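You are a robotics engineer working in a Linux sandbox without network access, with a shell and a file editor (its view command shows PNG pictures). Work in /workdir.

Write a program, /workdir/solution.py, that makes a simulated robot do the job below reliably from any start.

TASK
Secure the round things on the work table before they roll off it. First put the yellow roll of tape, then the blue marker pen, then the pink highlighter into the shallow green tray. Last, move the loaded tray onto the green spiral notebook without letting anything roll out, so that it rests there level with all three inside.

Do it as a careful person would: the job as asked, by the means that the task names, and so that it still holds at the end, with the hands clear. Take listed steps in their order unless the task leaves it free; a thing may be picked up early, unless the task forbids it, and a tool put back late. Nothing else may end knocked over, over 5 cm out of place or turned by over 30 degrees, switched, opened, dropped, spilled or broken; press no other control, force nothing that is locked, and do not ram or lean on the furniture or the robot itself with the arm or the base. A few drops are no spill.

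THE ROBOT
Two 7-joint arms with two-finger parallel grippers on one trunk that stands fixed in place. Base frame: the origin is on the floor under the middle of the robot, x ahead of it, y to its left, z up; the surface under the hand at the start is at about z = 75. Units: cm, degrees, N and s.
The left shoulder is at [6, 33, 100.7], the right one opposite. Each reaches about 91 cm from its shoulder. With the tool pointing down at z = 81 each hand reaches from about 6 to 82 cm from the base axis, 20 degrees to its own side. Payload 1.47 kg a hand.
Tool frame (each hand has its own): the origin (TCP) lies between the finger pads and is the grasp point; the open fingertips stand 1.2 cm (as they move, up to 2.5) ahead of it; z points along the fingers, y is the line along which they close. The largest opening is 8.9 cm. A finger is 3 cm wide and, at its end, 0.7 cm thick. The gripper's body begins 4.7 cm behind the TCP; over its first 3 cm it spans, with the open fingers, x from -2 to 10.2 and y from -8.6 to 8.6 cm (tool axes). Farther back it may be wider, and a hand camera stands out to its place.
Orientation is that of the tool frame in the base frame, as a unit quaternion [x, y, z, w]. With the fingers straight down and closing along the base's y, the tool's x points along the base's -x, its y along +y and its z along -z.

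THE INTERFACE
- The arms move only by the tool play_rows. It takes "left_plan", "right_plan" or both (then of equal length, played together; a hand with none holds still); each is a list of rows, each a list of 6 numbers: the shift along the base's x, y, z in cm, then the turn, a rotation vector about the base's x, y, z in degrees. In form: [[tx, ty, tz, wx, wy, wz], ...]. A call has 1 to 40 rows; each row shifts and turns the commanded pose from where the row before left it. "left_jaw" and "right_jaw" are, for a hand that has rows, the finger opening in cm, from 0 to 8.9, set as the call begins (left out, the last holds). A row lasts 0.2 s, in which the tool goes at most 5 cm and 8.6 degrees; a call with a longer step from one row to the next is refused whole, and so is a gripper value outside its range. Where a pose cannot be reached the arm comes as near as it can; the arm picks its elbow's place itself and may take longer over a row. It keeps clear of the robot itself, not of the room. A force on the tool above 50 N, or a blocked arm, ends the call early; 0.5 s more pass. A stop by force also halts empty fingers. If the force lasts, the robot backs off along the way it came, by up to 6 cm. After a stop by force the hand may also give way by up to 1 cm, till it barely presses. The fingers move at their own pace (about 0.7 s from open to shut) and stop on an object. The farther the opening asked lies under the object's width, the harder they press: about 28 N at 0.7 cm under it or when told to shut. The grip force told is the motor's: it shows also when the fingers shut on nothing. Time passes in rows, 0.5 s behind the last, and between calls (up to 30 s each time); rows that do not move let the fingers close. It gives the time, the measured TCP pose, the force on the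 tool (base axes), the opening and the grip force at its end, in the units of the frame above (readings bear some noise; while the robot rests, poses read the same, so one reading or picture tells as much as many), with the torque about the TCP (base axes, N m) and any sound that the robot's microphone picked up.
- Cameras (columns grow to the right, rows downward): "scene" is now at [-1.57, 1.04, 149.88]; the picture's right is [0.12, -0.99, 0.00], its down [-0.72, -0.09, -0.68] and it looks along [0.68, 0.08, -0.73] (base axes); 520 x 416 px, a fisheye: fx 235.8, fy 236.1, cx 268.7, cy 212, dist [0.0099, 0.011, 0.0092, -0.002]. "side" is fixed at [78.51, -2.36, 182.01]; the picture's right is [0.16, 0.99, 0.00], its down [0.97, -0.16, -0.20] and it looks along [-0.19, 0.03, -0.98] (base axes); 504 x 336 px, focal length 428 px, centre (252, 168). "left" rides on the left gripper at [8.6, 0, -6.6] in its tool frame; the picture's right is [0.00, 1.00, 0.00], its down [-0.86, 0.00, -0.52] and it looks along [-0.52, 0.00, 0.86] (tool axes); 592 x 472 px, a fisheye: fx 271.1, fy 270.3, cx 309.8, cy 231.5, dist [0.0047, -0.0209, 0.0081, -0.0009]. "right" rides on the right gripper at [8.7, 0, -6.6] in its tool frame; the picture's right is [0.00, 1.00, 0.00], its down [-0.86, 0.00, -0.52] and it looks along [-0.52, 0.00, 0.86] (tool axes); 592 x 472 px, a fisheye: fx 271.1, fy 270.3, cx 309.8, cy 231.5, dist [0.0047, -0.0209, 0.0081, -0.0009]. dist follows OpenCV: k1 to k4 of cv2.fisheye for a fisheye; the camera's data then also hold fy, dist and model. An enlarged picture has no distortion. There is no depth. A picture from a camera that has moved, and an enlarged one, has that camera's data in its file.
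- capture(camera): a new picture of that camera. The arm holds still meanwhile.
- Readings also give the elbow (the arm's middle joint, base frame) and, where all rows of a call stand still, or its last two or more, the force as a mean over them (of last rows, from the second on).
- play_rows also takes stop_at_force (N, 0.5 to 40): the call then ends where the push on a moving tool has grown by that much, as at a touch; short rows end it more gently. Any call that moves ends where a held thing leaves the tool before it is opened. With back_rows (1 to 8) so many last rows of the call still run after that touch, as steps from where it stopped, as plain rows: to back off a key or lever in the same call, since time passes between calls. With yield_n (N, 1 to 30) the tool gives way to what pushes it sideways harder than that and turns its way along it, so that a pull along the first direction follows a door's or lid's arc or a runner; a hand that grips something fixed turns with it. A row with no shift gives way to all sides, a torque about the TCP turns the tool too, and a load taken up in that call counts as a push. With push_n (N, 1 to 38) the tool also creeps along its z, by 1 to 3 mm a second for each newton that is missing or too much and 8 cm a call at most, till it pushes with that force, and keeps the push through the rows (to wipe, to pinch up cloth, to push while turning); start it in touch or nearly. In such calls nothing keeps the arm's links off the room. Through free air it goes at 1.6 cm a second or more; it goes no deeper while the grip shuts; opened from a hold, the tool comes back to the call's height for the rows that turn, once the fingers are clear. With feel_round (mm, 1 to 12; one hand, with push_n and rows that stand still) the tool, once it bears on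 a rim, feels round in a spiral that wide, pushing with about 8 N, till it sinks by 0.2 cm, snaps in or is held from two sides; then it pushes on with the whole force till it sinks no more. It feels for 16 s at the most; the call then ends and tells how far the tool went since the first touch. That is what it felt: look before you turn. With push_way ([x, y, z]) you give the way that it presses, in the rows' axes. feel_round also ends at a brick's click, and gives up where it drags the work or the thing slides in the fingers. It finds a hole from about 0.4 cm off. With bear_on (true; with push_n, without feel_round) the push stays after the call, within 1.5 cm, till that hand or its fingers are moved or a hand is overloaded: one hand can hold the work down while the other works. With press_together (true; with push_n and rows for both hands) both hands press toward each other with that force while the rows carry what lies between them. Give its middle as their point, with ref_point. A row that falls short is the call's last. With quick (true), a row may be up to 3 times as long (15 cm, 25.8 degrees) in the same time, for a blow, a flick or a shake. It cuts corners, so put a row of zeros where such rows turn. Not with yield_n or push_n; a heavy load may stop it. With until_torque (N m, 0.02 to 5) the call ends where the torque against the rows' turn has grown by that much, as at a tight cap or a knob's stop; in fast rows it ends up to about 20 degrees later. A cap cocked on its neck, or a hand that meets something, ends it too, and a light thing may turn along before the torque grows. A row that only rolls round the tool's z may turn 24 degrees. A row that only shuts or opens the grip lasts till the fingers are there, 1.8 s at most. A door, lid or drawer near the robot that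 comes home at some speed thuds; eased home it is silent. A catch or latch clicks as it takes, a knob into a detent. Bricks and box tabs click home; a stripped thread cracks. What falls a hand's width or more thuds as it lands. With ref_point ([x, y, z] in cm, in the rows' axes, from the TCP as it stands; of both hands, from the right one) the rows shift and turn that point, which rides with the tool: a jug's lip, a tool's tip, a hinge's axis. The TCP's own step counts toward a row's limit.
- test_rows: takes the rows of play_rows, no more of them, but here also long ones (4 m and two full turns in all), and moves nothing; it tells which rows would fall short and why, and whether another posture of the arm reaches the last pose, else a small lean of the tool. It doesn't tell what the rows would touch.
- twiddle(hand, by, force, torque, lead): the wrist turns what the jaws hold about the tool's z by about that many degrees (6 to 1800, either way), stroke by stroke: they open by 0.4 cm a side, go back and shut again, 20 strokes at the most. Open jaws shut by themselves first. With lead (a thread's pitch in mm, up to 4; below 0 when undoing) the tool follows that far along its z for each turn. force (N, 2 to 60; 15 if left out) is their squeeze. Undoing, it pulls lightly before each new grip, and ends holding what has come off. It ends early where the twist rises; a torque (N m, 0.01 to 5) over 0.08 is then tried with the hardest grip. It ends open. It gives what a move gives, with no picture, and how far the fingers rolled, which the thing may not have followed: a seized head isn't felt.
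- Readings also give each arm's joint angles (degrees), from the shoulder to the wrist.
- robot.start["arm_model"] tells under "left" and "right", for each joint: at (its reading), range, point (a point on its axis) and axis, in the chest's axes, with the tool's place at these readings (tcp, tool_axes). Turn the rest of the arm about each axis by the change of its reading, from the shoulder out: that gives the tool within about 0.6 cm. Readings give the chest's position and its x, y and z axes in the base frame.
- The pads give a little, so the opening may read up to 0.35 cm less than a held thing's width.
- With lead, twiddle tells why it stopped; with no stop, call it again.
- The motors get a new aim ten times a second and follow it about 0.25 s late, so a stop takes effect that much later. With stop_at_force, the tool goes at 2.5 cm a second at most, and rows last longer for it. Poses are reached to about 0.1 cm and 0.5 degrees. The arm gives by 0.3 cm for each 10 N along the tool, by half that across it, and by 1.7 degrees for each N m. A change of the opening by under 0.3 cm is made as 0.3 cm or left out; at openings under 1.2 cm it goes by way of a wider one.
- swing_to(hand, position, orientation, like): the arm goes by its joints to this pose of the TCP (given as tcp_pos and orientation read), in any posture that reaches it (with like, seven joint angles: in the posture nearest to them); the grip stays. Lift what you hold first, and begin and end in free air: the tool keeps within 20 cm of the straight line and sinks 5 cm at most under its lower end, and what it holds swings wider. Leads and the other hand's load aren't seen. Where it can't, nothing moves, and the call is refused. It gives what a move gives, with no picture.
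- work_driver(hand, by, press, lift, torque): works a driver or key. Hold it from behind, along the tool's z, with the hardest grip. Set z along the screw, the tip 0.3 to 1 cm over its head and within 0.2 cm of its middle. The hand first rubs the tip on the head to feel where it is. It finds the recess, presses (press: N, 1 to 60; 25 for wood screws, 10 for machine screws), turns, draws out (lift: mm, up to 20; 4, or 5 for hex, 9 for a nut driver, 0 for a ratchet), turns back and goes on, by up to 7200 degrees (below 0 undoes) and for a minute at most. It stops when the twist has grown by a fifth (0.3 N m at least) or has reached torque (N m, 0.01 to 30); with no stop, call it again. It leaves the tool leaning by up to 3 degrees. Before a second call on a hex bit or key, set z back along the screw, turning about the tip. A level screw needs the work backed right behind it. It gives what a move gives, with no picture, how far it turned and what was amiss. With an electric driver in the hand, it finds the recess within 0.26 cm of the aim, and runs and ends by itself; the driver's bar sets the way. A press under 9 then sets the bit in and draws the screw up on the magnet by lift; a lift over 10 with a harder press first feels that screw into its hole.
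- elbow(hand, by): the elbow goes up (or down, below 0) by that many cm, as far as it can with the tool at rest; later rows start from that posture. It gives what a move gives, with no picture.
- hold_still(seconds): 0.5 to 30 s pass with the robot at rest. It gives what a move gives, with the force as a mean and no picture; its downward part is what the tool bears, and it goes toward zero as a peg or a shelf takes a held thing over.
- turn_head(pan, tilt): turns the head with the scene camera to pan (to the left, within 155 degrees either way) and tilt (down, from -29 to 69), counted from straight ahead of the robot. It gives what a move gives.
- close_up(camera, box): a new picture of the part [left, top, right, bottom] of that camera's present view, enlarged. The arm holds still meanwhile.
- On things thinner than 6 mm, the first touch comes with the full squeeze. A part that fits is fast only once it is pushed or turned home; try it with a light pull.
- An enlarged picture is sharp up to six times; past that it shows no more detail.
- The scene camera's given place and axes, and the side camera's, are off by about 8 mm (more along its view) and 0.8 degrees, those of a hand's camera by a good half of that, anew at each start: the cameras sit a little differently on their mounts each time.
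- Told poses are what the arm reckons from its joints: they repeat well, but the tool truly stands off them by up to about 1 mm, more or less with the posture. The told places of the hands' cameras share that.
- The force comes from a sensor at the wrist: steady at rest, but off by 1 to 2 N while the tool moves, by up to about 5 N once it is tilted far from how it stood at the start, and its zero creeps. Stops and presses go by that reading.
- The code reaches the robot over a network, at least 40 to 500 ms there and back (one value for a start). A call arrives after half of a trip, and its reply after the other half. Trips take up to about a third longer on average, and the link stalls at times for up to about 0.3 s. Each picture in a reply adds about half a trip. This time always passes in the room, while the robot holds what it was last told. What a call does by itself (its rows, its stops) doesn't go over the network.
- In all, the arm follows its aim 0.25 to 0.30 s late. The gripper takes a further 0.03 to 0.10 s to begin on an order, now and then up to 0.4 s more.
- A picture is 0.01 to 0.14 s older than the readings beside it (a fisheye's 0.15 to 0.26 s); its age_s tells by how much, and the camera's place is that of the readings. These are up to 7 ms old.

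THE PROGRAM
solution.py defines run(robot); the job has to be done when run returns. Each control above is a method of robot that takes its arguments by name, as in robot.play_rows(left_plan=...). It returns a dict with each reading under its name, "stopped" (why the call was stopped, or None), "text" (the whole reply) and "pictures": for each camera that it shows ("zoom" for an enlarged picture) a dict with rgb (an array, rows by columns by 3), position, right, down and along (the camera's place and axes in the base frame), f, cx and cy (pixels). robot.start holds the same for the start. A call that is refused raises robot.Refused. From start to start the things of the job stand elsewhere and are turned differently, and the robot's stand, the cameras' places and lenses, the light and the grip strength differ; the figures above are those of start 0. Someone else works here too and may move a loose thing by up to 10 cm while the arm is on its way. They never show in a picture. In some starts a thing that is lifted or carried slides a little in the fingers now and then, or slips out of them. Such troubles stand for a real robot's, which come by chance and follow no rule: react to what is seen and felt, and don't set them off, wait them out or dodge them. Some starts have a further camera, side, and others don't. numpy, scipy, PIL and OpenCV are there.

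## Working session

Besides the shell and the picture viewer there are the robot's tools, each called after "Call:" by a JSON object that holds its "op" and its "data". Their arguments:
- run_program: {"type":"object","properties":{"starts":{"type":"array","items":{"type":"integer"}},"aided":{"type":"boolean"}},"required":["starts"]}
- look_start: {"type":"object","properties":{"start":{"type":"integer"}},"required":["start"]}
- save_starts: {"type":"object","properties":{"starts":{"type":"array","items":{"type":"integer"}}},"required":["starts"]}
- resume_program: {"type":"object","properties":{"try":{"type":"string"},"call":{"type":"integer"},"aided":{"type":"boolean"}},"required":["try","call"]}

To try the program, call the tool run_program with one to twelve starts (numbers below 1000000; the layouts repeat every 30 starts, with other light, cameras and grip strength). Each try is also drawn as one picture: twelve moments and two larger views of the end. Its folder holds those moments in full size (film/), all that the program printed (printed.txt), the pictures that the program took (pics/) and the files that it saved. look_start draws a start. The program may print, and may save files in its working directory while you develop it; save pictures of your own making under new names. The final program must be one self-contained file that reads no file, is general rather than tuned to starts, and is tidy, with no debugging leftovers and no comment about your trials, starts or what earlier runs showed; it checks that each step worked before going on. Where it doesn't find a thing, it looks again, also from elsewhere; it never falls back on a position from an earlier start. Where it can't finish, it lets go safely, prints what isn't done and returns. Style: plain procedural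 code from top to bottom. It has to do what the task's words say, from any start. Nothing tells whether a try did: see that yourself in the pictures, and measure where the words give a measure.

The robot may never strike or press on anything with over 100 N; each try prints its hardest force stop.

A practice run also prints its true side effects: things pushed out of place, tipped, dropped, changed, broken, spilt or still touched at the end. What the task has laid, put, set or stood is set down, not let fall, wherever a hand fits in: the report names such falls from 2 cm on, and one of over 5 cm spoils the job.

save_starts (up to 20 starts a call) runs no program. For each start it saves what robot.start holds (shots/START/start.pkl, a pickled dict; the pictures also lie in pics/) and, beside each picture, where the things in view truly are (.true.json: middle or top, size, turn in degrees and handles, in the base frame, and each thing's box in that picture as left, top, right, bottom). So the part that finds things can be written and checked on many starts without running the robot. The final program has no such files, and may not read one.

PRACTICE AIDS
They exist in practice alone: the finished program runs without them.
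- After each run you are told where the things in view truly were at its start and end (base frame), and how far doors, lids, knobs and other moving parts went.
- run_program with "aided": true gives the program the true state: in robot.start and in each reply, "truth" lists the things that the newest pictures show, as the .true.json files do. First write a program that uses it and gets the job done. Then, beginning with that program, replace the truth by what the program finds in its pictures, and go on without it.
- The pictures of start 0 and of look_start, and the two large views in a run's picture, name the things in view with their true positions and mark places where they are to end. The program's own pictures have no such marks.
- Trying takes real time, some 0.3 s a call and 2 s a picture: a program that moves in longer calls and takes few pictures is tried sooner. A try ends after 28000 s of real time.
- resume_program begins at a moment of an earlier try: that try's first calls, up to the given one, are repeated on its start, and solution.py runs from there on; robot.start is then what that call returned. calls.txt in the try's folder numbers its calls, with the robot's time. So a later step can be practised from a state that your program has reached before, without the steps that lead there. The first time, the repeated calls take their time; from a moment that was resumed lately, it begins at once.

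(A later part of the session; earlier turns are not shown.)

View /workdir/v/a.png

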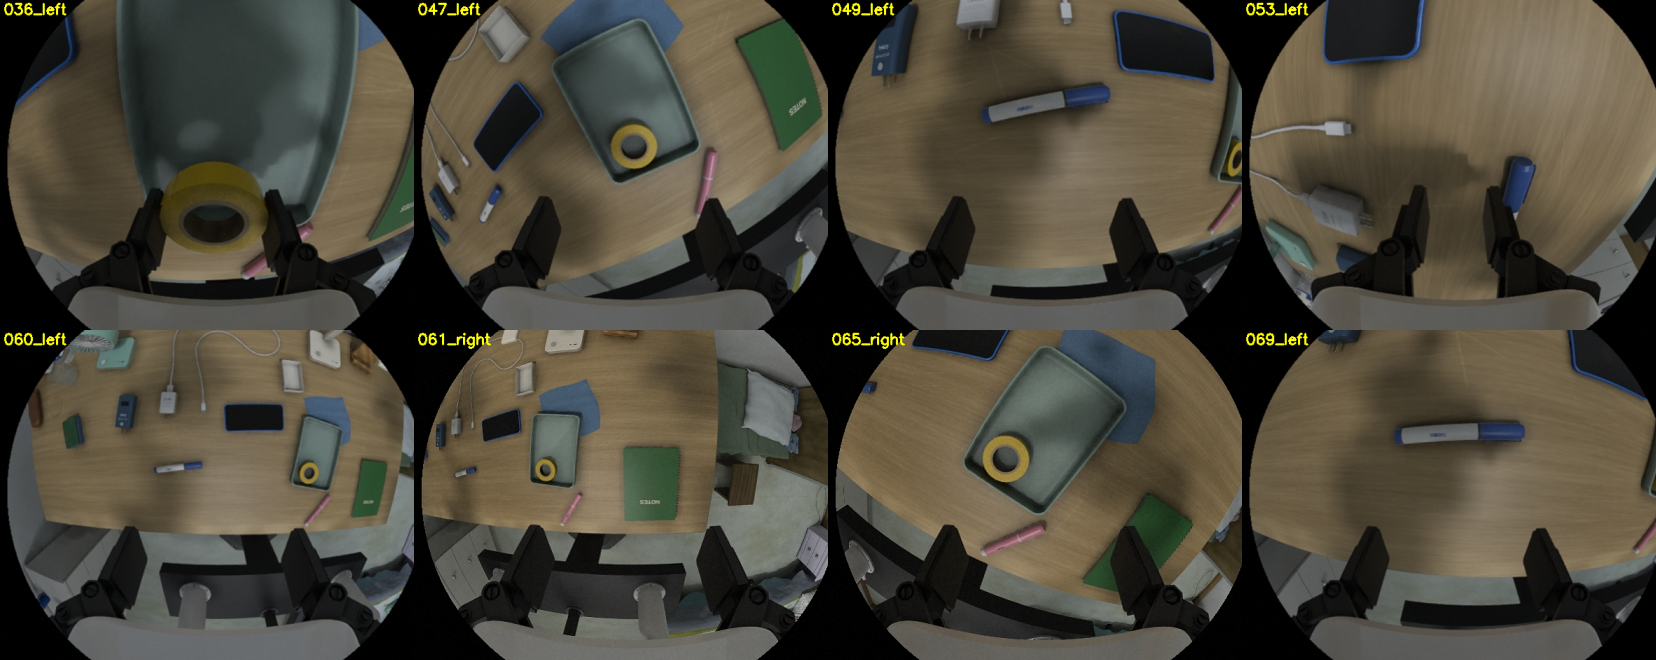

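Call:
{"op": "run_program", "data": {"starts": [210,211,212,213,214,215,216,217,218]}}

```text
start 210: the program ran to its end; ended at 274 s after 138 calls; force stops 0; side effects: none; picture: runs/035_start210/film.png
truly, at the start (base frame, cm): insulating tape middle [58.9, 20.7, 75.9], turned -136.0 degrees; small tray top [66.0, -8.2, 75.5], turned -155.0 degrees; marker pen middle [64.7, 36.1, 75.9], turned -4.0 degrees; highlighter middle [58.9, -28.0, 75.8], turned 27.0 degrees; small tray middle [66.0, -8.2, 76.3], turned -155.0 degrees; notebook middle [76.3, -36.3, 75.6], turned 15.0 degrees; sponge middle [74.0, 71.0, 76.6]; stationery drawer middle [58.8, 60.4, 62.3], slid to 0.0 (shut 0.0, open 32.8); power bank middle [76.8, 50.3, 76.5], turned -100.0 degrees; screen cloth middle [76.7, -8.8, 75.1], its own corners [[82.2, 0.7, 75.1], [68.6, -3.3, 75.0], [71.5, -17.4, 75.1], [85.4, -13.5, 75.1]], 100% lying open; gadget drawer middle [58.7, -10.5, 62.3], slid to 0.0 (shut 0.0, open 32.8)
truly, at the end (base frame, cm): insulating tape middle [78.3, -29.3, 77.6], turned 76.0 degrees; small tray top [76.8, -36.4, 76.7], turned 105.0 degrees; marker pen middle [76.6, -36.9, 77.5], turned -62.0 degrees; highlighter middle [80.1, -36.8, 77.5], turned -49.0 degrees; small tray middle [76.8, -36.4, 77.5], turned 105.0 degrees; notebook middle [76.3, -36.3, 75.6], turned 15.0 degrees; power bank middle [76.8, 50.3, 76.5], turned -100.0 degrees; white charger middle [78.0, 37.8, 76.3], turned -95.0 degrees
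truly, parts that move: stationery drawer slides from 0 (shut) to 328 (open) mm: 0 at the start, 0 to 0 on the way, 0 at the end; gadget drawer slides from 0 (shut) to 328 (open) mm: 0 at the start, 0 to 0 on the way, 0 at the end; lamp head turns from -20 (shut) to 50 (open) degrees: -0.4 at the start, -0.4 to -0.4 on the way, -0.4 at the end; lamp button slides from 0 (shut) to 2 (open) mm: -0 at the start, -0 to -0 on the way, -0 at the end; blue phone power key slides from 0 (shut) to 1 (open) mm: -0 at the start, -0 to -0 on the way, -0 at the end; power bank button slides from 0 (shut) to 1 (open) mm: -0 at the start, -0 to -0 on the way, -0 at the end; fan rotor turns from 0 (shut) to 360 (open) degrees: 0 at the start, 0 to 0 on the way, 0 at the end
Done: the tray rests on the notebook with the tape, the marker and the highlighter in it.

start 211: the program ran to its end; ended at 276 s after 137 calls; force stops 0; side effects: none; picture: runs/035_start211/film.png
truly, at the start (base frame, cm): insulating tape middle [45.2, 14.6, 75.9], turned -169.0 degrees; small tray top [62.0, 7.0, 75.5], turned -90.0 degrees; marker pen middle [52.1, 46.6, 75.9], turned -1.0 degrees; highlighter middle [61.3, -6.6, 75.8], turned 13.0 degrees; small tray middle [62.0, 7.0, 76.3], turned -90.0 degrees; notebook middle [54.2, -24.4, 75.6], turned -137.0 degrees; blue phone middle [75.0, 25.0, 75.4], turned 4.0 degrees; gadget drawer middle [58.7, -0.5, 62.3], slid to 0.0 (shut 0.0, open 32.8); screen cloth middle [76.7, 1.2, 75.1], its own corners [[82.2, 10.7, 75.1], [68.2, 6.7, 75.0], [71.5, -7.4, 75.1], [85.4, -3.4, 75.1]], 100% lying open; table phone plug middle [77.5, 38.6, 75.3], turned -87.0 degrees
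truly, at the end (base frame, cm): insulating tape middle [59.3, -26.1, 77.6], turned 84.0 degrees; small tray top [54.3, -24.4, 76.7], turned 133.0 degrees; marker pen middle [50.4, -27.7, 77.7], turned 129.0 degrees; highlighter middle [53.3, -20.8, 77.5], turned -77.0 degrees; small tray middle [54.3, -24.4, 77.5], turned 133.0 degrees; notebook middle [54.2, -24.4, 75.6], turned -137.0 degrees; white charger middle [78.0, 47.8, 76.3], turned -95.0 degrees; table phone plug middle [77.5, 38.6, 75.3], turned -87.0 degrees
truly, parts that move: gadget drawer slides from 0 (shut) to 328 (open) mm: 0 at the start, 0 to 0 on the way, 0 at the end; lamp head turns from -20 (shut) to 50 (open) degrees: -0.4 at the start, -0.4 to -0.4 on the way, -0.4 at the end; lamp button slides from 0 (shut) to 2 (open) mm: -0 at the start, -0 to -0 on the way, -0 at the end; blue phone power key slides from 0 (shut) to 1 (open) mm: -0 at the start, -0 to -0 on the way, -0 at the end; power bank button slides from 0 (shut) to 1 (open) mm: -0 at the start, -0 to -0 on the way, -0 at the end; stationery drawer slides from 0 (shut) to 328 (open) mm: 0 at the start, 0 to 0 on the way, 0 at the end
Looking again: the tray slipped out of the fingers.
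Done: the tray rests on the notebook with the tape, the marker and the highlighter in it.

start 212: the program ran to its end; ended at 307 s after 136 calls; force stops 0; side effects: none; picture: runs/035_start212/film.png
truly, at the start (base frame, cm): insulating tape middle [48.6, 39.9, 75.9], turned 61.0 degrees; small tray top [64.7, 4.0, 75.5], turned -166.0 degrees; marker pen middle [68.4, 42.0, 75.9], turned 99.0 degrees; highlighter middle [43.8, 12.9, 75.8], turned 122.0 degrees; small tray middle [64.7, 4.0, 76.3], turned -166.0 degrees; notebook middle [51.3, -17.9, 75.6], turned 94.0 degrees; gadget drawer middle [58.7, -0.5, 62.3], slid to 0.0 (shut 0.0, open 32.8); screen cloth middle [76.7, 1.2, 75.1], its own corners [[82.2, 10.7, 75.1], [68.6, 6.7, 75.0], [71.5, -7.4, 75.1], [85.4, -3.5, 75.1]], 100% lying open; blue phone middle [75.0, 25.0, 75.4], turned 4.0 degrees
truly, at the end (base frame, cm): insulating tape middle [45.8, -16.2, 77.6], turned 50.0 degrees; small tray top [51.5, -17.7, 76.7], turned -176.0 degrees; marker pen middle [51.9, -21.1, 77.6], turned -166.0 degrees; highlighter middle [55.3, -15.6, 77.5], turned -146.0 degrees; small tray middle [51.5, -17.7, 77.5], turned -176.0 degrees; notebook middle [51.3, -17.9, 75.6], turned 94.0 degrees; power bank button middle [74.1, 60.8, 78.0], slid to -0.0 (shut 0.0, open 0.1); white charger middle [78.0, 47.8, 76.3], turned -95.0 degrees; table phone plug middle [77.5, 38.5, 75.3], turned -87.0 degrees
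truly, parts that move: gadget drawer slides from 0 (shut) to 328 (open) mm: 0 at the start, 0 to 0 on the way, 0 at the end; lamp head turns from -20 (shut) to 50 (open) degrees: -0.4 at the start, -0.4 to -0.4 on the way, -0.4 at the end; lamp button slides from 0 (shut) to 2 (open) mm: -0 at the start, -0 to -0 on the way, -0 at the end; power bank button slides from 0 (shut) to 1 (open) mm: -0 at the start, -0 to -0 on the way, -0 at the end; stationery drawer slides from 0 (shut) to 328 (open) mm: 0 at the start, 0 to 0 on the way, 0 at the end; blue phone power key slides from 0 (shut) to 1 (open) mm: -0 at the start, -0 to -0 on the way, -0 at the end; fan button slides from 0 (shut) to 2 (open) mm: -0 at the start, -0 to -0 on the way, -0 at the end
Done: the tray rests on the notebook with the tape, the marker and the highlighter in it.

start 213: the program ran to its end; ended at 205 s after 116 calls; force stops 0; side effects: none; picture: runs/035_start213/film.png
truly, at the start (base frame, cm): insulating tape middle [39.8, 17.8, 75.9], turned -39.0 degrees; small tray top [52.5, 0.0, 75.4], turned 156.0 degrees; marker pen middle [51.4, 40.2, 75.9], turned 122.0 degrees; highlighter middle [40.7, -22.4, 75.8], turned -103.0 degrees; small tray middle [52.5, 0.0, 76.2], turned 156.0 degrees; notebook middle [65.5, -37.6, 75.6], turned 59.0 degrees; blue phone middle [70.0, 15.0, 75.4], turned 4.0 degrees; table phone plug middle [72.5, 28.5, 75.3], turned -87.0 degrees; screen cloth middle [71.7, -8.8, 75.1], its own corners [[77.2, 0.7, 75.1], [63.2, -3.3, 75.1], [66.5, -17.4, 75.1], [80.4, -13.5, 75.1]], 100% lying open; white charger middle [73.0, 37.8, 76.3], turned -95.0 degrees; table wide usb plug middle [77.5, 37.4, 76.4], turned -95.0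 degrees; lamp head middle [90.5, -6.6, 100.7], turned to -0.4 degrees (shut -20.0, open 50.0); empty cable box middle [82.8, 4.8, 76.3], turned -176.0 degrees; gadget drawer middle [53.7, -10.5, 62.3], slid to 0.0 (shut 0.0, open 32.8); power bank middle [71.8, 50.3, 76.5], turned -100.0 degrees
truly, at the end (base frame, cm): insulating tape middle [61.9, -32.9, 77.6], turned -53.0 degrees; small tray top [65.9, -37.3, 76.7], turned 150.0 degrees; marker pen middle [64.3, -40.2, 77.5], turned 160.0 degrees; highlighter middle [69.4, -36.9, 77.5], turned 0.0 degrees; small tray middle [65.9, -37.3, 77.5], turned 150.0 degrees; notebook middle [65.5, -37.6, 75.6], turned 59.0 degrees; power bank middle [71.8, 50.3, 76.5], turned -100.0 degrees; white charger middle [73.0, 37.8, 76.3], turned -95.0 degrees; table wide usb plug middle [77.5, 37.4, 76.4], turned -95.0 degrees; table phone plug middle [72.5, 28.5, 75.3], turned -87.0 degrees
truly, parts that move: lamp head turns from -20 (shut) to 50 (open) degrees: -0.4 at the start, -0.4 to -0.4 on the way, -0.4 at the end; gadget drawer slides from 0 (shut) to 328 (open) mm: 0 at the start, 0 to 0 on the way, 0 at the end; lamp button slides from 0 (shut) to 2 (open) mm: -0 at the start, -0 to -0 on the way, -0 at the end; blue phone power key slides from 0 (shut) to 1 (open) mm: -0 at the start, -0 to -0 on the way, -0 at the end; power bank button slides from 0 (shut) to 1 (open) mm: -0 at the start, -0 to -0 on the way, -0 at the end; stationery drawer slides from 0 (shut) to 328 (open) mm: 0 at the start, 0 to 0 on the way, 0 at the end; fan button slides from 0 (shut) to 2 (open) mm: -0 at the start, -0 to -0 on the way, -0 at the end; fan rotor turns from 0 (shut) to 360 (open) degrees: 0 at the start, 0 to 0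 on the way, 0 at the end
Looking again: the marker has moved.
Done: the tray rests on the notebook with the tape, the marker and the highlighter in it.

start 214: the program ran to its end; ended at 223 s after 122 calls; force stops 0; side effects: none; picture: runs/035_start214/film.png
truly, at the start (base frame, cm): insulating tape middle [59.4, 19.2, 75.9], turned -116.0 degrees; small tray top [59.5, 3.1, 75.4], turned 17.0 degrees; marker pen middle [57.7, 30.7, 75.9], turned 161.0 degrees; highlighter middle [65.7, -13.4, 75.8], turned -1.0 degrees; small tray middle [59.5, 3.1, 76.2], turned 17.0 degrees; notebook middle [55.8, -31.9, 75.6], turned 51.0 degrees; blue phone middle [80.0, 20.0, 75.4], turned 4.0 degrees; gadget drawer middle [63.7, -5.5, 62.3], slid to 0.0 (shut 0.0, open 32.8); table phone plug middle [82.5, 33.5, 75.3], turned -87.0 degrees; screen cloth middle [81.7, -3.8, 75.1], its own corners [[87.2, 5.7, 75.1], [73.2, 1.7, 75.1], [76.5, -12.4, 75.1], [90.4, -8.5, 75.1]], 100% lying open
truly, at the end (base frame, cm): insulating tape middle [52.9, -26.8, 77.6], turned -154.0 degrees; small tray top [56.2, -31.7, 76.7], turned -38.0 degrees; marker pen middle [54.5, -34.4, 77.6], turned 152.0 degrees; highlighter middle [59.7, -32.2, 77.5], turned -9.0 degrees; small tray middle [56.2, -31.7, 77.5], turned -38.0 degrees; notebook middle [55.8, -31.9, 75.6], turned 51.0 degrees
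truly, parts that move: gadget drawer slides from 0 (shut) to 328 (open) mm: 0 at the start, 0 to 0 on the way, 0 at the end; power bank button slides from 0 (shut) to 1 (open) mm: -0 at the start, -0 to -0 on the way, -0 at the end; blue phone power key slides from 0 (shut) to 1 (open) mm: -0 at the start, -0 to -0 on the way, -0 at the end; stationery drawer slides from 0 (shut) to 328 (open) mm: 0 at the start, 0 to 0 on the way, 0 at the end; lamp button slides from 0 (shut) to 2 (open) mm: -0 at the start, -0 to -0 on the way, -0 at the end; lamp head turns from -20 (shut) to 50 (open) degrees: -0.4 at the start, -0.4 to -0.4 on the way, -0.4 at the end
Looking again: the marker slipped out of the fingers.
Done: the tray rests on the notebook with the tape, the marker and the highlighter in it.

start 215: the program ran to its end; ended at 318 s after 154 calls; force stops 0; side effects: none; picture: runs/035_start215/film.png
truly, at the start (base frame, cm): insulating tape middle [71.1, 21.1, 75.9], turned 77.0 degrees; small tray top [70.7, -11.5, 75.5], turned 162.0 degrees; marker pen middle [52.3, 5.3, 75.9], turned 146.0 degrees; highlighter middle [55.3, -30.7, 75.8], turned 9.0 degrees; small tray middle [70.7, -11.5, 76.3], turned 162.0 degrees; notebook middle [88.4, -37.5, 75.6], turned -151.0 degrees; blue phone middle [80.0, 15.0, 75.4], turned 4.0 degrees; screen cloth middle [81.7, -8.8, 75.1], its own corners [[87.2, 0.6, 75.1], [73.2, -3.3, 75.2], [76.5, -17.4, 75.0], [90.4, -13.5, 75.1]], 100% lying open; table phone plug middle [82.5, 28.5, 75.3], turned -87.0 degrees; gadget drawer middle [63.7, -10.5, 62.3], slid to 0.0 (shut 0.0, open 32.8)
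truly, at the end (base frame, cm): insulating tape middle [86.6, -32.1, 77.6], turned 17.0 degrees; small tray top [88.0, -38.0, 76.7], turned 120.0 degrees; marker pen middle [85.3, -39.6, 77.7], turned 129.0 degrees; highlighter middle [91.4, -39.6, 77.5], turned -31.0 degrees; small tray middle [88.0, -38.0, 77.5], turned 120.0 degrees; notebook middle [88.4, -37.5, 75.6], turned -151.0 degrees
truly, parts that move: gadget drawer slides from 0 (shut) to 328 (open) mm: 0 at the start, 0 to 0 on the way, 0 at the end; lamp head turns from -20 (shut) to 50 (open) degrees: -0.4 at the start, -0.4 to -0.4 on the way, -0.4 at the end; lamp button slides from 0 (shut) to 2 (open) mm: -0 at the start, -0 to -0 on the way, -0 at the end; power bank button slides from 0 (shut) to 1 (open) mm: -0 at the start, -0 to -0 on the way, -0 at the end; stationery drawer slides from 0 (shut) to 328 (open) mm: 0 at the start, 0 to 0 on the way, 0 at the end; blue phone power key slides from 0 (shut) to 1 (open) mm: -0 at the start, -0 to -0 on the way, -0 at the end
Looking again: the marker has moved.
Done: the tray rests on the notebook with the tape, the marker and the highlighter in it.

start 216: the program ran to its end; ended at 281 s after 137 calls; force stops 0; side effects: none; picture: runs/035_start216/film.png
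truly, at the start (base frame, cm): insulating tape middle [55.9, 27.6, 75.9], turned 147.0 degrees; small tray top [64.2, 2.3, 75.5], turned 170.0 degrees; marker pen middle [71.9, 23.9, 75.9], turned 91.0 degrees; highlighter middle [66.6, -18.7, 75.8], turned 23.0 degrees; small tray middle [64.2, 2.3, 76.3], turned 170.0 degrees; notebook middle [64.4, -39.3, 75.6], turned -117.0 degrees; blue phone middle [80.0, 15.0, 75.4], turned 4.0 degrees
truly, at the end (base frame, cm): insulating tape middle [60.1, -35.8, 77.6], turned 135.0 degrees; small tray top [64.2, -39.7, 76.7], turned 153.0 degrees; marker pen middle [63.0, -42.7, 77.6], turned 165.0 degrees; highlighter middle [67.9, -39.5, 77.5], turned 4.0 degrees; small tray middle [64.2, -39.7, 77.5], turned 153.0 degrees; notebook middle [64.4, -39.3, 75.6], turned -117.0 degrees
truly, parts that move: gadget drawer slides from 0 (shut) to 328 (open) mm: 0 at the start, 0 to 0 on the way, 0 at the end; lamp head turns from -20 (shut) to 50 (open) degrees: -0.4 at the start, -0.4 to -0.4 on the way, -0.4 at the end; power bank button slides from 0 (shut) to 1 (open) mm: -0 at the start, -0 to -0 on the way, -0 at the end; stationery drawer slides from 0 (shut) to 328 (open) mm: 0 at the start, 0 to 0 on the way, 0 at the end; lamp button slides from 0 (shut) to 2 (open) mm: -0 at the start, -0 to -0 on the way, -0 at the end; blue phone power key slides from 0 (shut) to 1 (open) mm: -0 at the start, -0 to -0 on the way, -0 at the end
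Done: the tray rests on the notebook with the tape, the marker and the highlighter in it.

start 217: the program ran to its end; ended at 188 s after 103 calls; force stops 0; side effects: none; picture: runs/035_start217/film.png
truly, at the start (base frame, cm): insulating tape middle [49.1, 21.3, 75.9], turned -153.0 degrees; small tray top [61.1, 0.8, 75.4], turned -132.0 degrees; marker pen middle [60.0, 31.8, 75.9], turned -156.0 degrees; highlighter middle [56.8, -20.2, 75.8], turned 91.0 degrees; small tray middle [61.1, 0.8, 76.2], turned -132.0 degrees; notebook middle [84.0, -26.9, 75.6], turned 114.0 degrees; gadget drawer middle [63.7, -5.5, 62.3], slid to 0.0 (shut 0.0, open 32.8); screen cloth middle [81.7, -3.8, 75.1], its own corners [[87.2, 5.7, 75.1], [73.2, 1.7, 75.1], [76.5, -12.4, 75.1], [90.4, -8.5, 75.1]], 100% lying open; blue phone middle [80.0, 20.0, 75.4], turned 4.0 degrees
truly, at the end (base frame, cm): insulating tape middle [78.8, -26.5, 77.6], turned 162.0 degrees; small tray top [84.0, -26.6, 76.7], turned -156.0 degrees; marker pen middle [85.7, -29.6, 77.6], turned -145.0 degrees; highlighter middle [86.9, -23.8, 77.5], turned 55.0 degrees; small tray middle [84.0, -26.6, 77.5], turned -156.0 degrees; notebook middle [84.0, -26.9, 75.6], turned 114.0 degrees
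truly, parts that move: gadget drawer slides from 0 (shut) to 328 (open) mm: 0 at the start, 0 to 0 on the way, 0 at the end; blue phone power key slides from 0 (shut) to 1 (open) mm: -0 at the start, -0 to -0 on the way, -0 at the end; lamp head turns from -20 (shut) to 50 (open) degrees: -0.4 at the start, -0.4 to -0.4 on the way, -0.4 at the end; power bank button slides from 0 (shut) to 1 (open) mm: -0 at the start, -0 to -0 on the way, -0 at the end; stationery drawer slides from 0 (shut) to 328 (open) mm: 0 at the start, 0 to 0 on the way, 0 at the end; lamp button slides from 0 (shut) to 2 (open) mm: -0 at the start, -0 to -0 on the way, -0 at the end
Done: the tray rests on the notebook with the tape, the marker and the highlighter in it.

start 218: the program ran to its end; ended at 306 s after 138 calls; force stops 0; side effects: none; picture: runs/035_start218/film.png
truly, at the start (base frame, cm): insulating tape middle [67.0, 19.6, 75.9], turned -85.0 degrees; small tray top [66.9, -2.3, 75.5], turned 16.0 degrees; marker pen middle [68.5, 32.2, 75.9], turned 1.0 degrees; highlighter middle [43.8, -15.0, 75.8], turned 45.0 degrees; small tray middle [66.9, -2.3, 76.3], turned 16.0 degrees; notebook middle [56.8, -34.8, 75.6], turned 15.0 degrees; sponge middle [74.0, 76.0, 76.6]; stationery drawer middle [58.8, 65.4, 62.3], slid to 0.0 (shut 0.0, open 32.8); power bank middle [76.8, 55.3, 76.5], turned -100.0 degrees
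truly, at the end (base frame, cm): insulating tape middle [58.4, -29.8, 77.6], turned 127.0 degrees; small tray top [57.1, -35.0, 76.7], turned -74.0 degrees; marker pen middle [52.7, -36.7, 77.5], turned -67.0 degrees; highlighter middle [57.9, -38.6, 77.5], turned -52.0 degrees; small tray middle [57.1, -35.0, 77.5], turned -74.0 degrees; notebook middle [56.8, -34.8, 75.6], turned 15.0 degrees; power bank middle [76.8, 55.3, 76.5], turned -100.0 degrees; white charger middle [78.0, 42.8, 76.3], turned -95.0 degrees
truly, parts that move: stationery drawer slides from 0 (shut) to 328 (open) mm: 0 at the start, 0 to 0 on the way, 0 at the end; gadget drawer slides from 0 (shut) to 328 (open) mm: 0 at the start, 0 to 0 on the way, 0 at the end; lamp head turns from -20 (shut) to 50 (open) degrees: -0.4 at the start, -0.4 to -0.4 on the way, -0.4 at the end; lamp button slides from 0 (shut) to 2 (open) mm: -0 at the start, -0 to -0 on the way, -0 at the end; power bank button slides from 0 (shut) to 1 (open) mm: -0 at the start, -0 to -0 on the way, -0 at the end; blue phone power key slides from 0 (shut) to 1 (open) mm: -0 at the start, -0 to -0 on the way, -0 at the end
Done: the tray rests on the notebook with the tape, the marker and the highlighter in it.
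```

Call:
{"op": "run_program", "data": {"starts": [219,221,222,223,224,225,226,227,229]}}

```text
start 219: the program ran to its end; ended at 425 s after 197 calls; force stops 0; side effects: none; picture: runs/036_start219/film.png
truly, at the start (base frame, cm): insulating tape middle [67.2, 22.5, 75.9], turned -41.0 degrees; small tray top [70.2, -7.4, 75.5], turned 167.0 degrees; marker pen middle [68.4, 38.2, 75.9], turned -97.0 degrees; highlighter middle [50.9, 8.0, 75.8], turned -84.0 degrees; small tray middle [70.2, -7.4, 76.3], turned 167.0 degrees; notebook middle [64.2, -36.9, 75.6], turned -85.0 degrees; gadget drawer middle [63.7, -5.5, 62.3], slid to 0.0 (shut 0.0, open 32.8); screen cloth middle [81.7, -3.8, 75.1], its own corners [[87.1, 5.7, 75.1], [73.2, 1.7, 75.2], [76.5, -12.4, 75.0], [90.4, -8.4, 75.1]], 100% lying open
truly, at the end (base frame, cm): insulating tape middle [58.5, -35.9, 77.6], turned -21.0 degrees; small tray top [64.1, -37.4, 76.7], turned -175.0 degrees; marker pen middle [64.6, -40.8, 77.6], turned -164.0 degrees; highlighter middle [67.2, -34.2, 77.5], turned -146.0 degrees; small tray middle [64.1, -37.4, 77.5], turned -175.0 degrees; notebook middle [64.2, -36.9, 75.6], turned -85.0 degrees
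truly, parts that move: gadget drawer slides from 0 (shut) to 328 (open) mm: 0 at the start, 0 to 0 on the way, 0 at the end; lamp head turns from -20 (shut) to 50 (open) degrees: -0.4 at the start, -0.4 to -0.4 on the way, -0.4 at the end; lamp button slides from 0 (shut) to 2 (open) mm: -0 at the start, -0 to -0 on the way, -0 at the end; blue phone power key slides from 0 (shut) to 1 (open) mm: -0 at the start, -0 to -0 on the way, -0 at the end; power bank button slides from 0 (shut) to 1 (open) mm: -0 at the start, -0 to -0 on the way, -0 at the end; stationery drawer slides from 0 (shut) to 328 (open) mm: 0 at the start, 0 to 0 on the way, 0 at the end
Looking again: the tray slipped out of the fingers.
Looking again: the tray slipped out of the fingers.
Done: the tray rests on the notebook with the tape, the marker and the highlighter in it.

start 221: the program ran to its end; ended at 334 s after 169 calls; force stops 0; side effects: none; picture: runs/036_start221/film.png
truly, at the start (base frame, cm): insulating tape middle [41.2, 2.4, 75.9], turned 126.0 degrees; small tray top [56.5, -5.6, 75.5], turned -90.0 degrees; marker pen middle [62.7, 32.2, 75.9], turned 8.0 degrees; highlighter middle [44.6, -12.5, 75.8], turned -92.0 degrees; small tray middle [56.5, -5.6, 76.3], turned -90.0 degrees; notebook middle [62.4, -31.9, 75.6], turned -62.0 degrees; blue phone middle [70.0, 15.0, 75.4], turned 4.0 degrees; table phone plug middle [72.5, 28.5, 75.3], turned -87.0 degrees; screen cloth middle [71.7, -8.8, 75.1], its own corners [[77.2, 0.7, 75.1], [63.2, -3.3, 75.0], [66.5, -17.4, 75.1], [80.4, -13.5, 75.1]], 100% lying open; gadget drawer middle [53.7, -10.5, 62.3], slid to 0.0 (shut 0.0, open 32.8)
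truly, at the end (base frame, cm): insulating tape middle [65.3, -27.5, 77.6], turned 18.0 degrees; small tray top [62.3, -32.1, 76.7], turned -152.0 degrees; marker pen middle [64.1, -36.7, 77.7], turned -160.0 degrees; highlighter middle [58.8, -31.9, 77.5], turned 177.0 degrees; small tray middle [62.3, -32.1, 77.5], turned -152.0 degrees; notebook middle [62.4, -31.9, 75.6], turned -62.0 degrees; power bank middle [71.8, 50.3, 76.5], turned -100.0 degrees; white charger middle [73.0, 37.8, 76.3], turned -95.0 degrees; table wide usb plug middle [77.5, 37.4, 76.4], turned -95.0 degrees; table phone plug middle [72.5, 28.5, 75.3], turned -87.0 degrees
truly, parts that move: gadget drawer slides from 0 (shut) to 328 (open) mm: 0 at the start, 0 to 0 on the way, 0 at the end; lamp head turns from -20 (shut) to 50 (open) degrees: -0.4 at the start, -0.4 to -0.4 on the way, -0.4 at the end; lamp button slides from 0 (shut) to 2 (open) mm: -0 at the start, -0 to -0 on the way, -0 at the end; blue phone power key slides from 0 (shut) to 1 (open) mm: -0 at the start, -0 to -0 on the way, -0 at the end; stationery drawer slides from 0 (shut) to 328 (open) mm: 0 at the start, 0 to 0 on the way, 0 at the end; fan rotor turns from 0 (shut) to 360 (open) degrees: 0 at the start, 0 to 0 on the way, 0 at the end; power bank button slides from 0 (shut) to 1 (open) mm: -0 at the start, -0 to -0 on the way, -0 at the end
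Looking again: the tray slipped out of the fingers.
Done: the tray rests on the notebook with the tape, the marker and the highlighter in it.

start 222: the program ran to its end; ended at 321 s after 153 calls; force stops 0; side effects: none; picture: runs/036_start222/film.png
truly, at the start (base frame, cm): insulating tape middle [57.1, 20.7, 75.9], turned 87.0 degrees; small tray top [69.9, 0.0, 75.5], turned 74.0 degrees; marker pen middle [56.3, 33.1, 75.9], turned 177.0 degrees; highlighter middle [49.3, -28.5, 75.8], turned -139.0 degrees; small tray middle [69.9, 0.0, 76.3], turned 74.0 degrees; notebook middle [81.2, -27.0, 75.6], turned -6.0 degrees; blue phone middle [80.0, 20.0, 75.4], turned 4.0 degrees; gadget drawer middle [63.7, -5.5, 62.3], slid to 0.0 (shut 0.0, open 32.8); screen cloth middle [81.7, -3.8, 75.1], its own corners [[87.2, 5.7, 75.1], [73.6, 1.7, 75.0], [76.5, -12.4, 75.1], [90.4, -8.5, 75.1]], 100% lying open; table phone plug middle [82.5, 33.5, 75.3], turned -87.0 degrees
truly, at the end (base frame, cm): insulating tape middle [79.8, -22.2, 77.6], turned 96.0 degrees; small tray top [81.5, -27.2, 76.7], turned 84.0 degrees; marker pen middle [85.2, -28.1, 77.5], turned -114.0 degrees; highlighter middle [79.9, -30.0, 77.5], turned -126.0 degrees; small tray middle [81.5, -27.2, 77.5], turned 84.0 degrees; notebook middle [81.2, -27.0, 75.6], turned -6.0 degrees
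truly, parts that move: gadget drawer slides from 0 (shut) to 328 (open) mm: 0 at the start, 0 to 0 on the way, 0 at the end; lamp head turns from -20 (shut) to 50 (open) degrees: -0.4 at the start, -0.4 to -0.4 on the way, -0.4 at the end; lamp button slides from 0 (shut) to 2 (open) mm: -0 at the start, -0 to -0 on the way, -0 at the end; blue phone power key slides from 0 (shut) to 1 (open) mm: -0 at the start, -0 to -0 on the way, -0 at the end; power bank button slides from 0 (shut) to 1 (open) mm: -0 at the start, -0 to -0 on the way, -0 at the end; stationery drawer slides from 0 (shut) to 328 (open) mm: 0 at the start, 0 to 0 on the way, 0 at the end
Looking again: the marker has moved.
Done: the tray rests on the notebook with the tape, the marker and the highlighter in it.

start 223: the program ran to its end; ended at 222 s after 118 calls; force stops 0; side effects: none; picture: runs/036_start223/film.png
truly, at the start (base frame, cm): insulating tape middle [57.3, 33.4, 75.9], turned 119.0 degrees; small tray top [53.7, -2.1, 75.4], turned -124.0 degrees; marker pen middle [65.0, 25.7, 75.9], turned -88.0 degrees; highlighter middle [53.0, -27.5, 75.8], turned 132.0 degrees; small tray middle [53.7, -2.1, 76.2], turned -124.0 degrees; notebook middle [71.3, -37.6, 75.6], turned -15.0 degrees; screen cloth middle [76.7, -8.8, 75.1], its own corners [[82.2, 0.7, 75.1], [68.2, -3.3, 75.1], [71.5, -17.4, 75.1], [85.4, -13.5, 75.1]], 100% lying open; gadget drawer middle [58.7, -10.5, 62.3], slid to 0.0 (shut 0.0, open 32.8); lamp head middle [95.5, -6.6, 100.7], turned to -0.4 degrees (shut -20.0, open 50.0); blue phone middle [75.0, 15.0, 75.4], turned 4.0 degrees
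truly, at the end (base frame, cm): insulating tape middle [70.4, -32.4, 77.6], turned 104.0 degrees; small tray top [71.5, -37.9, 76.7], turned -105.0 degrees; marker pen middle [74.7, -38.6, 77.6], turned -115.0 degrees; highlighter middle [69.5, -39.6, 77.5], turned -136.0 degrees; small tray middle [71.5, -37.9, 77.5], turned -105.0 degrees; notebook middle [71.3, -37.6, 75.6], turned -15.0 degrees; power bank middle [76.8, 50.3, 76.5], turned -100.0 degrees; white charger middle [78.0, 37.8, 76.3], turned -95.0 degrees
truly, parts that move: gadget drawer slides from 0 (shut) to 328 (open) mm: 0 at the start, 0 to 0 on the way, 0 at the end; lamp head turns from -20 (shut) to 50 (open) degrees: -0.4 at the start, -0.4 to -0.4 on the way, -0.4 at the end; blue phone power key slides from 0 (shut) to 1 (open) mm: -0 at the start, -0 to -0 on the way, -0 at the end; stationery drawer slides from 0 (shut) to 328 (open) mm: 0 at the start, 0 to 0 on the way, 0 at the end; power bank button slides from 0 (shut) to 1 (open) mm: -0 at the start, -0 to -0 on the way, -0 at the end; fan rotor turns from 0 (shut) to 360 (open) degrees: 0 at the start, 0 to 0 on the way, 0 at the end; fan button slides from 0 (shut) to 2 (open) mm: -0 at the start, -0 to -0 on the way, -0 at the end; lamp button slides from 0 (shut) to 2 (open) mm: -0 at the start, -0 to -0 on the way, -0 at the end
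Looking again: the marker has moved.
Done: the tray rests on the notebook with the tape, the marker and the highlighter in it.

start 224: the program ran to its end; ended at 355 s after 163 calls; force stops 0; side effects: none; picture: runs/036_start224/film.png
truly, at the start (base frame, cm): insulating tape middle [49.7, 12.3, 75.9], turned -100.0 degrees; small tray top [72.0, 3.8, 75.5], turned -92.0 degrees; marker pen middle [48.8, 35.1, 75.9], turned -141.0 degrees; highlighter middle [49.3, -7.2, 75.8], turned -165.0 degrees; small tray middle [72.0, 3.8, 76.3], turned -92.0 degrees; notebook middle [68.0, -27.1, 75.6], turned -90.0 degrees; blue phone middle [80.0, 25.0, 75.4], turned 4.0 degrees; table phone plug middle [82.5, 38.5, 75.3], turned -87.0 degrees; screen cloth middle [81.7, 1.2, 75.1], its own corners [[87.2, 10.7, 75.1], [73.6, 6.7, 75.0], [76.5, -7.4, 75.1], [90.4, -3.5, 75.1]], 100% lying open; gadget drawer middle [63.7, -0.5, 62.3], slid to 0.0 (shut 0.0, open 32.8); empty cable box middle [92.8, 14.8, 76.3], turned -176.0 degrees; white charger middle [83.0, 47.8, 76.3], turned -95.0 degrees
truly, at the end (base frame, cm): insulating tape middle [72.6, -25.6, 77.6], turned -161.0 degrees; small tray top [67.9, -27.5, 76.7], turned 180.0 degrees; marker pen middle [67.8, -32.8, 77.6], turned 180.0 degrees; highlighter middle [64.1, -28.6, 77.5], turned 153.0 degrees; small tray middle [67.9, -27.5, 77.5], turned 180.0 degrees; notebook middle [68.0, -27.1, 75.6], turned -90.0 degrees
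truly, parts that move: gadget drawer slides from 0 (shut) to 328 (open) mm: 0 at the start, 0 to 0 on the way, 0 at the end; lamp head turns from -20 (shut) to 50 (open) degrees: -0.4 at the start, -0.4 to -0.4 on the way, -0.4 at the end; lamp button slides from 0 (shut) to 2 (open) mm: -0 at the start, -0 to -0 on the way, -0 at the end; blue phone power key slides from 0 (shut) to 1 (open) mm: -0 at the start, -0 to -0 on the way, -0 at the end; stationery drawer slides from 0 (shut) to 328 (open) mm: 0 at the start, 0 to 0 on the way, 0 at the end
Looking again: the tray slipped out of the fingers.
Done: the tray rests on the notebook with the tape, the marker and the highlighter in it.

start 225: the program ran to its end; ended at 218 s after 107 calls; force stops 0; side effects: none; picture: runs/036_start225/film.png
truly, at the start (base frame, cm): insulating tape middle [63.1, 15.1, 75.9], turned -161.0 degrees; small tray top [65.4, -2.6, 75.4], turned -74.0 degrees; marker pen middle [52.1, 26.6, 75.9], turned 11.0 degrees; highlighter middle [47.1, -4.4, 75.8], turned 110.0 degrees; small tray middle [65.4, -2.6, 76.2], turned -74.0 degrees; notebook middle [83.2, -35.4, 75.6], turned 175.0 degrees; blue phone middle [80.0, 20.0, 75.4], turned 4.0 degrees; table phone plug middle [82.5, 33.5, 75.3], turned -87.0 degrees; gadget drawer middle [63.7, -5.5, 62.3], slid to 0.0 (shut 0.0, open 32.8); screen cloth middle [81.7, -3.8, 75.1], its own corners [[87.2, 5.7, 75.1], [73.2, 1.7, 75.1], [76.5, -12.4, 75.1], [90.4, -8.5, 75.1]], 100% lying open
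truly, at the end (base frame, cm): insulating tape middle [80.7, -30.7, 77.6], turned -165.0 degrees; small tray top [82.9, -35.6, 76.7], turned -94.0 degrees; marker pen middle [86.0, -35.7, 77.6], turned -105.0 degrees; highlighter middle [80.6, -38.7, 77.5], turned 55.0 degrees; small tray middle [82.9, -35.6, 77.5], turned -94.0 degrees; notebook middle [83.2, -35.4, 75.6], turned 175.0 degrees
truly, parts that move: gadget drawer slides from 0 (shut) to 328 (open) mm: 0 at the start, 0 to 0 on the way, 0 at the end; lamp head turns from -20 (shut) to 50 (open) degrees: -0.4 at the start, -0.4 to -0.4 on the way, -0.4 at the end; blue phone power key slides from 0 (shut) to 1 (open) mm: -0 at the start, -0 to -0 on the way, -0 at the end; power bank button slides from 0 (shut) to 1 (open) mm: -0 at the start, -0 to -0 on the way, -0 at the end; stationery drawer slides from 0 (shut) to 328 (open) mm: 0 at the start, 0 to 0 on the way, 0 at the end; lamp button slides from 0 (shut) to 2 (open) mm: -0 at the start, -0 to -0 on the way, -0 at the end
Done: the tray rests on the notebook with the tape, the marker and the highlighter in it.

start 226: the program ran to its end; ended at 596 s after 270 calls; force stops 0; side effects: none; picture: runs/036_start226/film.png
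truly, at the start (base frame, cm): insulating tape middle [38.8, 10.6, 75.9], turned 20.0 degrees; small tray top [63.7, -1.5, 75.5], turned -117.0 degrees; marker pen middle [53.2, 36.0, 75.9], turned 50.0 degrees; highlighter middle [46.2, -13.9, 75.8], turned 101.0 degrees; small tray middle [63.7, -1.5, 76.3], turned -117.0 degrees; notebook middle [64.7, -24.6, 75.6], turned -99.0 degrees; blue phone middle [70.0, 25.0, 75.4], turned 4.0 degrees; table phone plug middle [72.5, 38.5, 75.3], turned -87.0 degrees; white charger middle [73.0, 47.8, 76.3], turned -95.0 degrees; screen cloth middle [71.7, 1.2, 75.1], its own corners [[77.1, 10.7, 75.1], [63.6, 6.8, 75.0], [66.5, -7.4, 75.0], [80.4, -3.4, 75.1]], 100% lying open; table wide usb plug middle [77.5, 47.4, 76.4], turned -95.0 degrees
truly, at the end (base frame, cm): insulating tape middle [69.4, -27.4, 77.6], turned -54.0 degrees; small tray top [64.9, -25.0, 76.7], turned 171.0 degrees; marker pen middle [63.9, -30.6, 77.5], turned -9.0 degrees; highlighter middle [60.9, -26.0, 77.5], turned 147.0 degrees; small tray middle [64.9, -25.0, 77.5], turned 171.0 degrees; notebook middle [64.7, -24.6, 75.6], turned -99.0 degrees; white charger middle [73.0, 47.8, 76.3], turned -95.0 degrees; table phone plug middle [72.5, 38.5, 75.3], turned -87.0 degrees; power bank middle [71.8, 60.3, 76.5], turned -100.0 degrees; table wide usb plug middle [77.5, 47.4, 76.4], turned -95.0 degrees; blue phone middle [70.0, 25.0, 75.4], turned 4.0 degrees
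truly, parts that move: lamp head turns from -20 (shut) to 50 (open) degrees: -0.4 at the start, -0.4 to -0.4 on the way, -0.4 at the end; gadget drawer slides from 0 (shut) to 328 (open) mm: 0 at the start, 0 to 0 on the way, 0 at the end; lamp button slides from 0 (shut) to 2 (open) mm: -0 at the start, -0 to -0 on the way, -0 at the end; blue phone power key slides from 0 (shut) to 1 (open) mm: -0 at the start, -0 to -0 on the way, -0 at the end; power bank button slides from 0 (shut) to 1 (open) mm: -0 at the start, -0 to -0 on the way, -0 at the end; stationery drawer slides from 0 (shut) to 328 (open) mm: 0 at the start, 0 to 0 on the way, 0 at the end
Looking again: the tray has moved.
Looking again: the fingers met something above the cloth.
Looking again: the fingers met something above the cloth.
Looking again: the fingers met something above the cloth.
Looking again: the fingers met something above the cloth.
Looking again: the fingers met something above the cloth.
Done: the tray rests on the notebook with the tape, the marker and the highlighter in it.

start 227: the program ran to its end; ended at 359 s after 153 calls; force stops 0; side effects: none; picture: runs/036_start227/film.png
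truly, at the start (base frame, cm): insulating tape middle [41.9, 29.6, 75.9], turned 33.0 degrees; small tray top [58.2, -5.7, 75.5], turned 97.0 degrees; marker pen middle [55.8, 45.4, 75.9], turned 142.0 degrees; highlighter middle [40.5, -8.4, 75.8], turned 168.0 degrees; small tray middle [58.2, -5.7, 76.3], turned 97.0 degrees; notebook middle [41.3, -32.9, 75.6], turned -180.0 degrees; blue phone middle [70.0, 20.0, 75.4], turned 4.0 degrees; table phone plug middle [72.5, 33.5, 75.3], turned -87.0 degrees; white charger middle [73.0, 42.8, 76.3], turned -95.0 degrees; table wide usb plug middle [77.5, 42.4, 76.4], turned -95.0 degrees; screen cloth middle [71.7, -3.8, 75.1], its own corners [[77.2, 5.7, 75.1], [63.5, 1.8, 75.0], [66.5, -12.4, 75.1], [80.4, -8.5, 75.1]], 100% lying open; power bank middle [71.8, 55.3, 76.5], turned -100.0 degrees; empty cable box middle [82.8, 9.8, 76.3], turned -176.0 degrees
truly, at the end (base frame, cm): insulating tape middle [37.9, -28.1, 77.6], turned 34.0 degrees; small tray top [40.8, -32.7, 76.7], turned 91.0 degrees; marker pen middle [44.7, -32.7, 77.6], turned 81.0 degrees; highlighter middle [38.9, -36.4, 77.5], turned 60.0 degrees; small tray middle [40.8, -32.7, 77.5], turned 91.0 degrees; notebook middle [41.3, -32.9, 75.6], turned -180.0 degrees; white charger middle [73.0, 42.8, 76.3], turned -95.0 degrees; power bank middle [71.8, 55.3, 76.5], turned -100.0 degrees; table phone plug middle [72.5, 33.5, 75.3], turned -87.0 degrees; table wide usb plug middle [77.5, 42.4, 76.4], turned -95.0 degrees
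truly, parts that move: lamp head turns from -20 (shut) to 50 (open) degrees: -0.4 at the start, -0.4 to -0.4 on the way, -0.4 at the end; gadget drawer slides from 0 (shut) to 328 (open) mm: 0 at the start, 0 to 0 on the way, 0 at the end; lamp button slides from 0 (shut) to 2 (open) mm: -0 at the start, -0 to -0 on the way, -0 at the end; blue phone power key slides from 0 (shut) to 1 (open) mm: -0 at the start, -0 to -0 on the way, -0 at the end; stationery drawer slides from 0 (shut) to 328 (open) mm: 0 at the start, 0 to 0 on the way, 0 at the end; power bank button slides from 0 (shut) to 1 (open) mm: -0 at the start, -0 to -0 on the way, -0 at the end
Looking again: the highlighter has moved.
Done: the tray rests on the notebook with the tape, the marker and the highlighter in it.

start 229: the program ran to its end; ended at 306 s after 139 calls; force stops 0; side effects: none; picture: runs/036_start229/film.png
truly, at the start (base frame, cm): insulating tape middle [58.8, 16.0, 75.9], turned -48.0 degrees; small tray top [64.6, -7.5, 75.5], turned 0.0 degrees; marker pen middle [62.3, 46.3, 75.9], turned 139.0 degrees; highlighter middle [47.5, 9.0, 75.8], turned -36.0 degrees; small tray middle [64.6, -7.5, 76.3], turned 0.0 degrees; notebook middle [52.9, -33.2, 75.6], turned -47.0 degrees; blue phone middle [75.0, 20.0, 75.4], turned 4.0 degrees; table phone plug middle [77.5, 33.6, 75.3], turned -87.0 degrees; white charger middle [78.0, 42.8, 76.3], turned -95.0 degrees; gadget drawer middle [58.7, -5.4, 62.3], slid to 0.0 (shut 0.0, open 32.8); screen cloth middle [76.7, -3.8, 75.1], its own corners [[82.2, 5.7, 75.1], [68.2, 1.7, 75.2], [71.5, -12.4, 75.0], [85.4, -8.4, 75.1]], 100% lying open; table wide usb plug middle [82.5, 42.4, 76.4],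 turned -95.0 degrees
truly, at the end (base frame, cm): insulating tape middle [47.6, -35.9, 77.6], turned 10.0 degrees; small tray top [53.0, -33.2, 76.7], turned 43.0 degrees; marker pen middle [55.3, -35.6, 77.6], turned -127.0 degrees; highlighter middle [54.0, -29.9, 77.5], turned 74.0 degrees; small tray middle [53.0, -33.2, 77.5], turned 43.0 degrees; notebook middle [52.9, -33.2, 75.6], turned -47.0 degrees; power bank middle [76.7, 55.3, 76.5], turned -100.0 degrees; white charger middle [78.0, 42.8, 76.3], turned -95.0 degrees
truly, parts that move: gadget drawer slides from 0 (shut) to 328 (open) mm: 0 at the start, 0 to 0 on the way, 0 at the end; lamp head turns from -20 (shut) to 50 (open) degrees: -0.4 at the start, -0.4 to -0.4 on the way, -0.4 at the end; lamp button slides from 0 (shut) to 2 (open) mm: -0 at the start, -0 to -0 on the way, -0 at the end; blue phone power key slides from 0 (shut) to 1 (open) mm: -0 at the start, -0 to -0 on the way, -0 at the end; power bank button slides from 0 (shut) to 1 (open) mm: -0 at the start, -0 to -0 on the way, -0 at the end; stationery drawer slides from 0 (shut) to 328 (open) mm: 0 at the start, 0 to 0 on the way, 0 at the end; fan button slides from 0 (shut) to 2 (open) mm: -0 at the start, -0 to -0 on the way, -0 at the end
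Done: the tray rests on the notebook with the tape, the marker and the highlighter in it.
```

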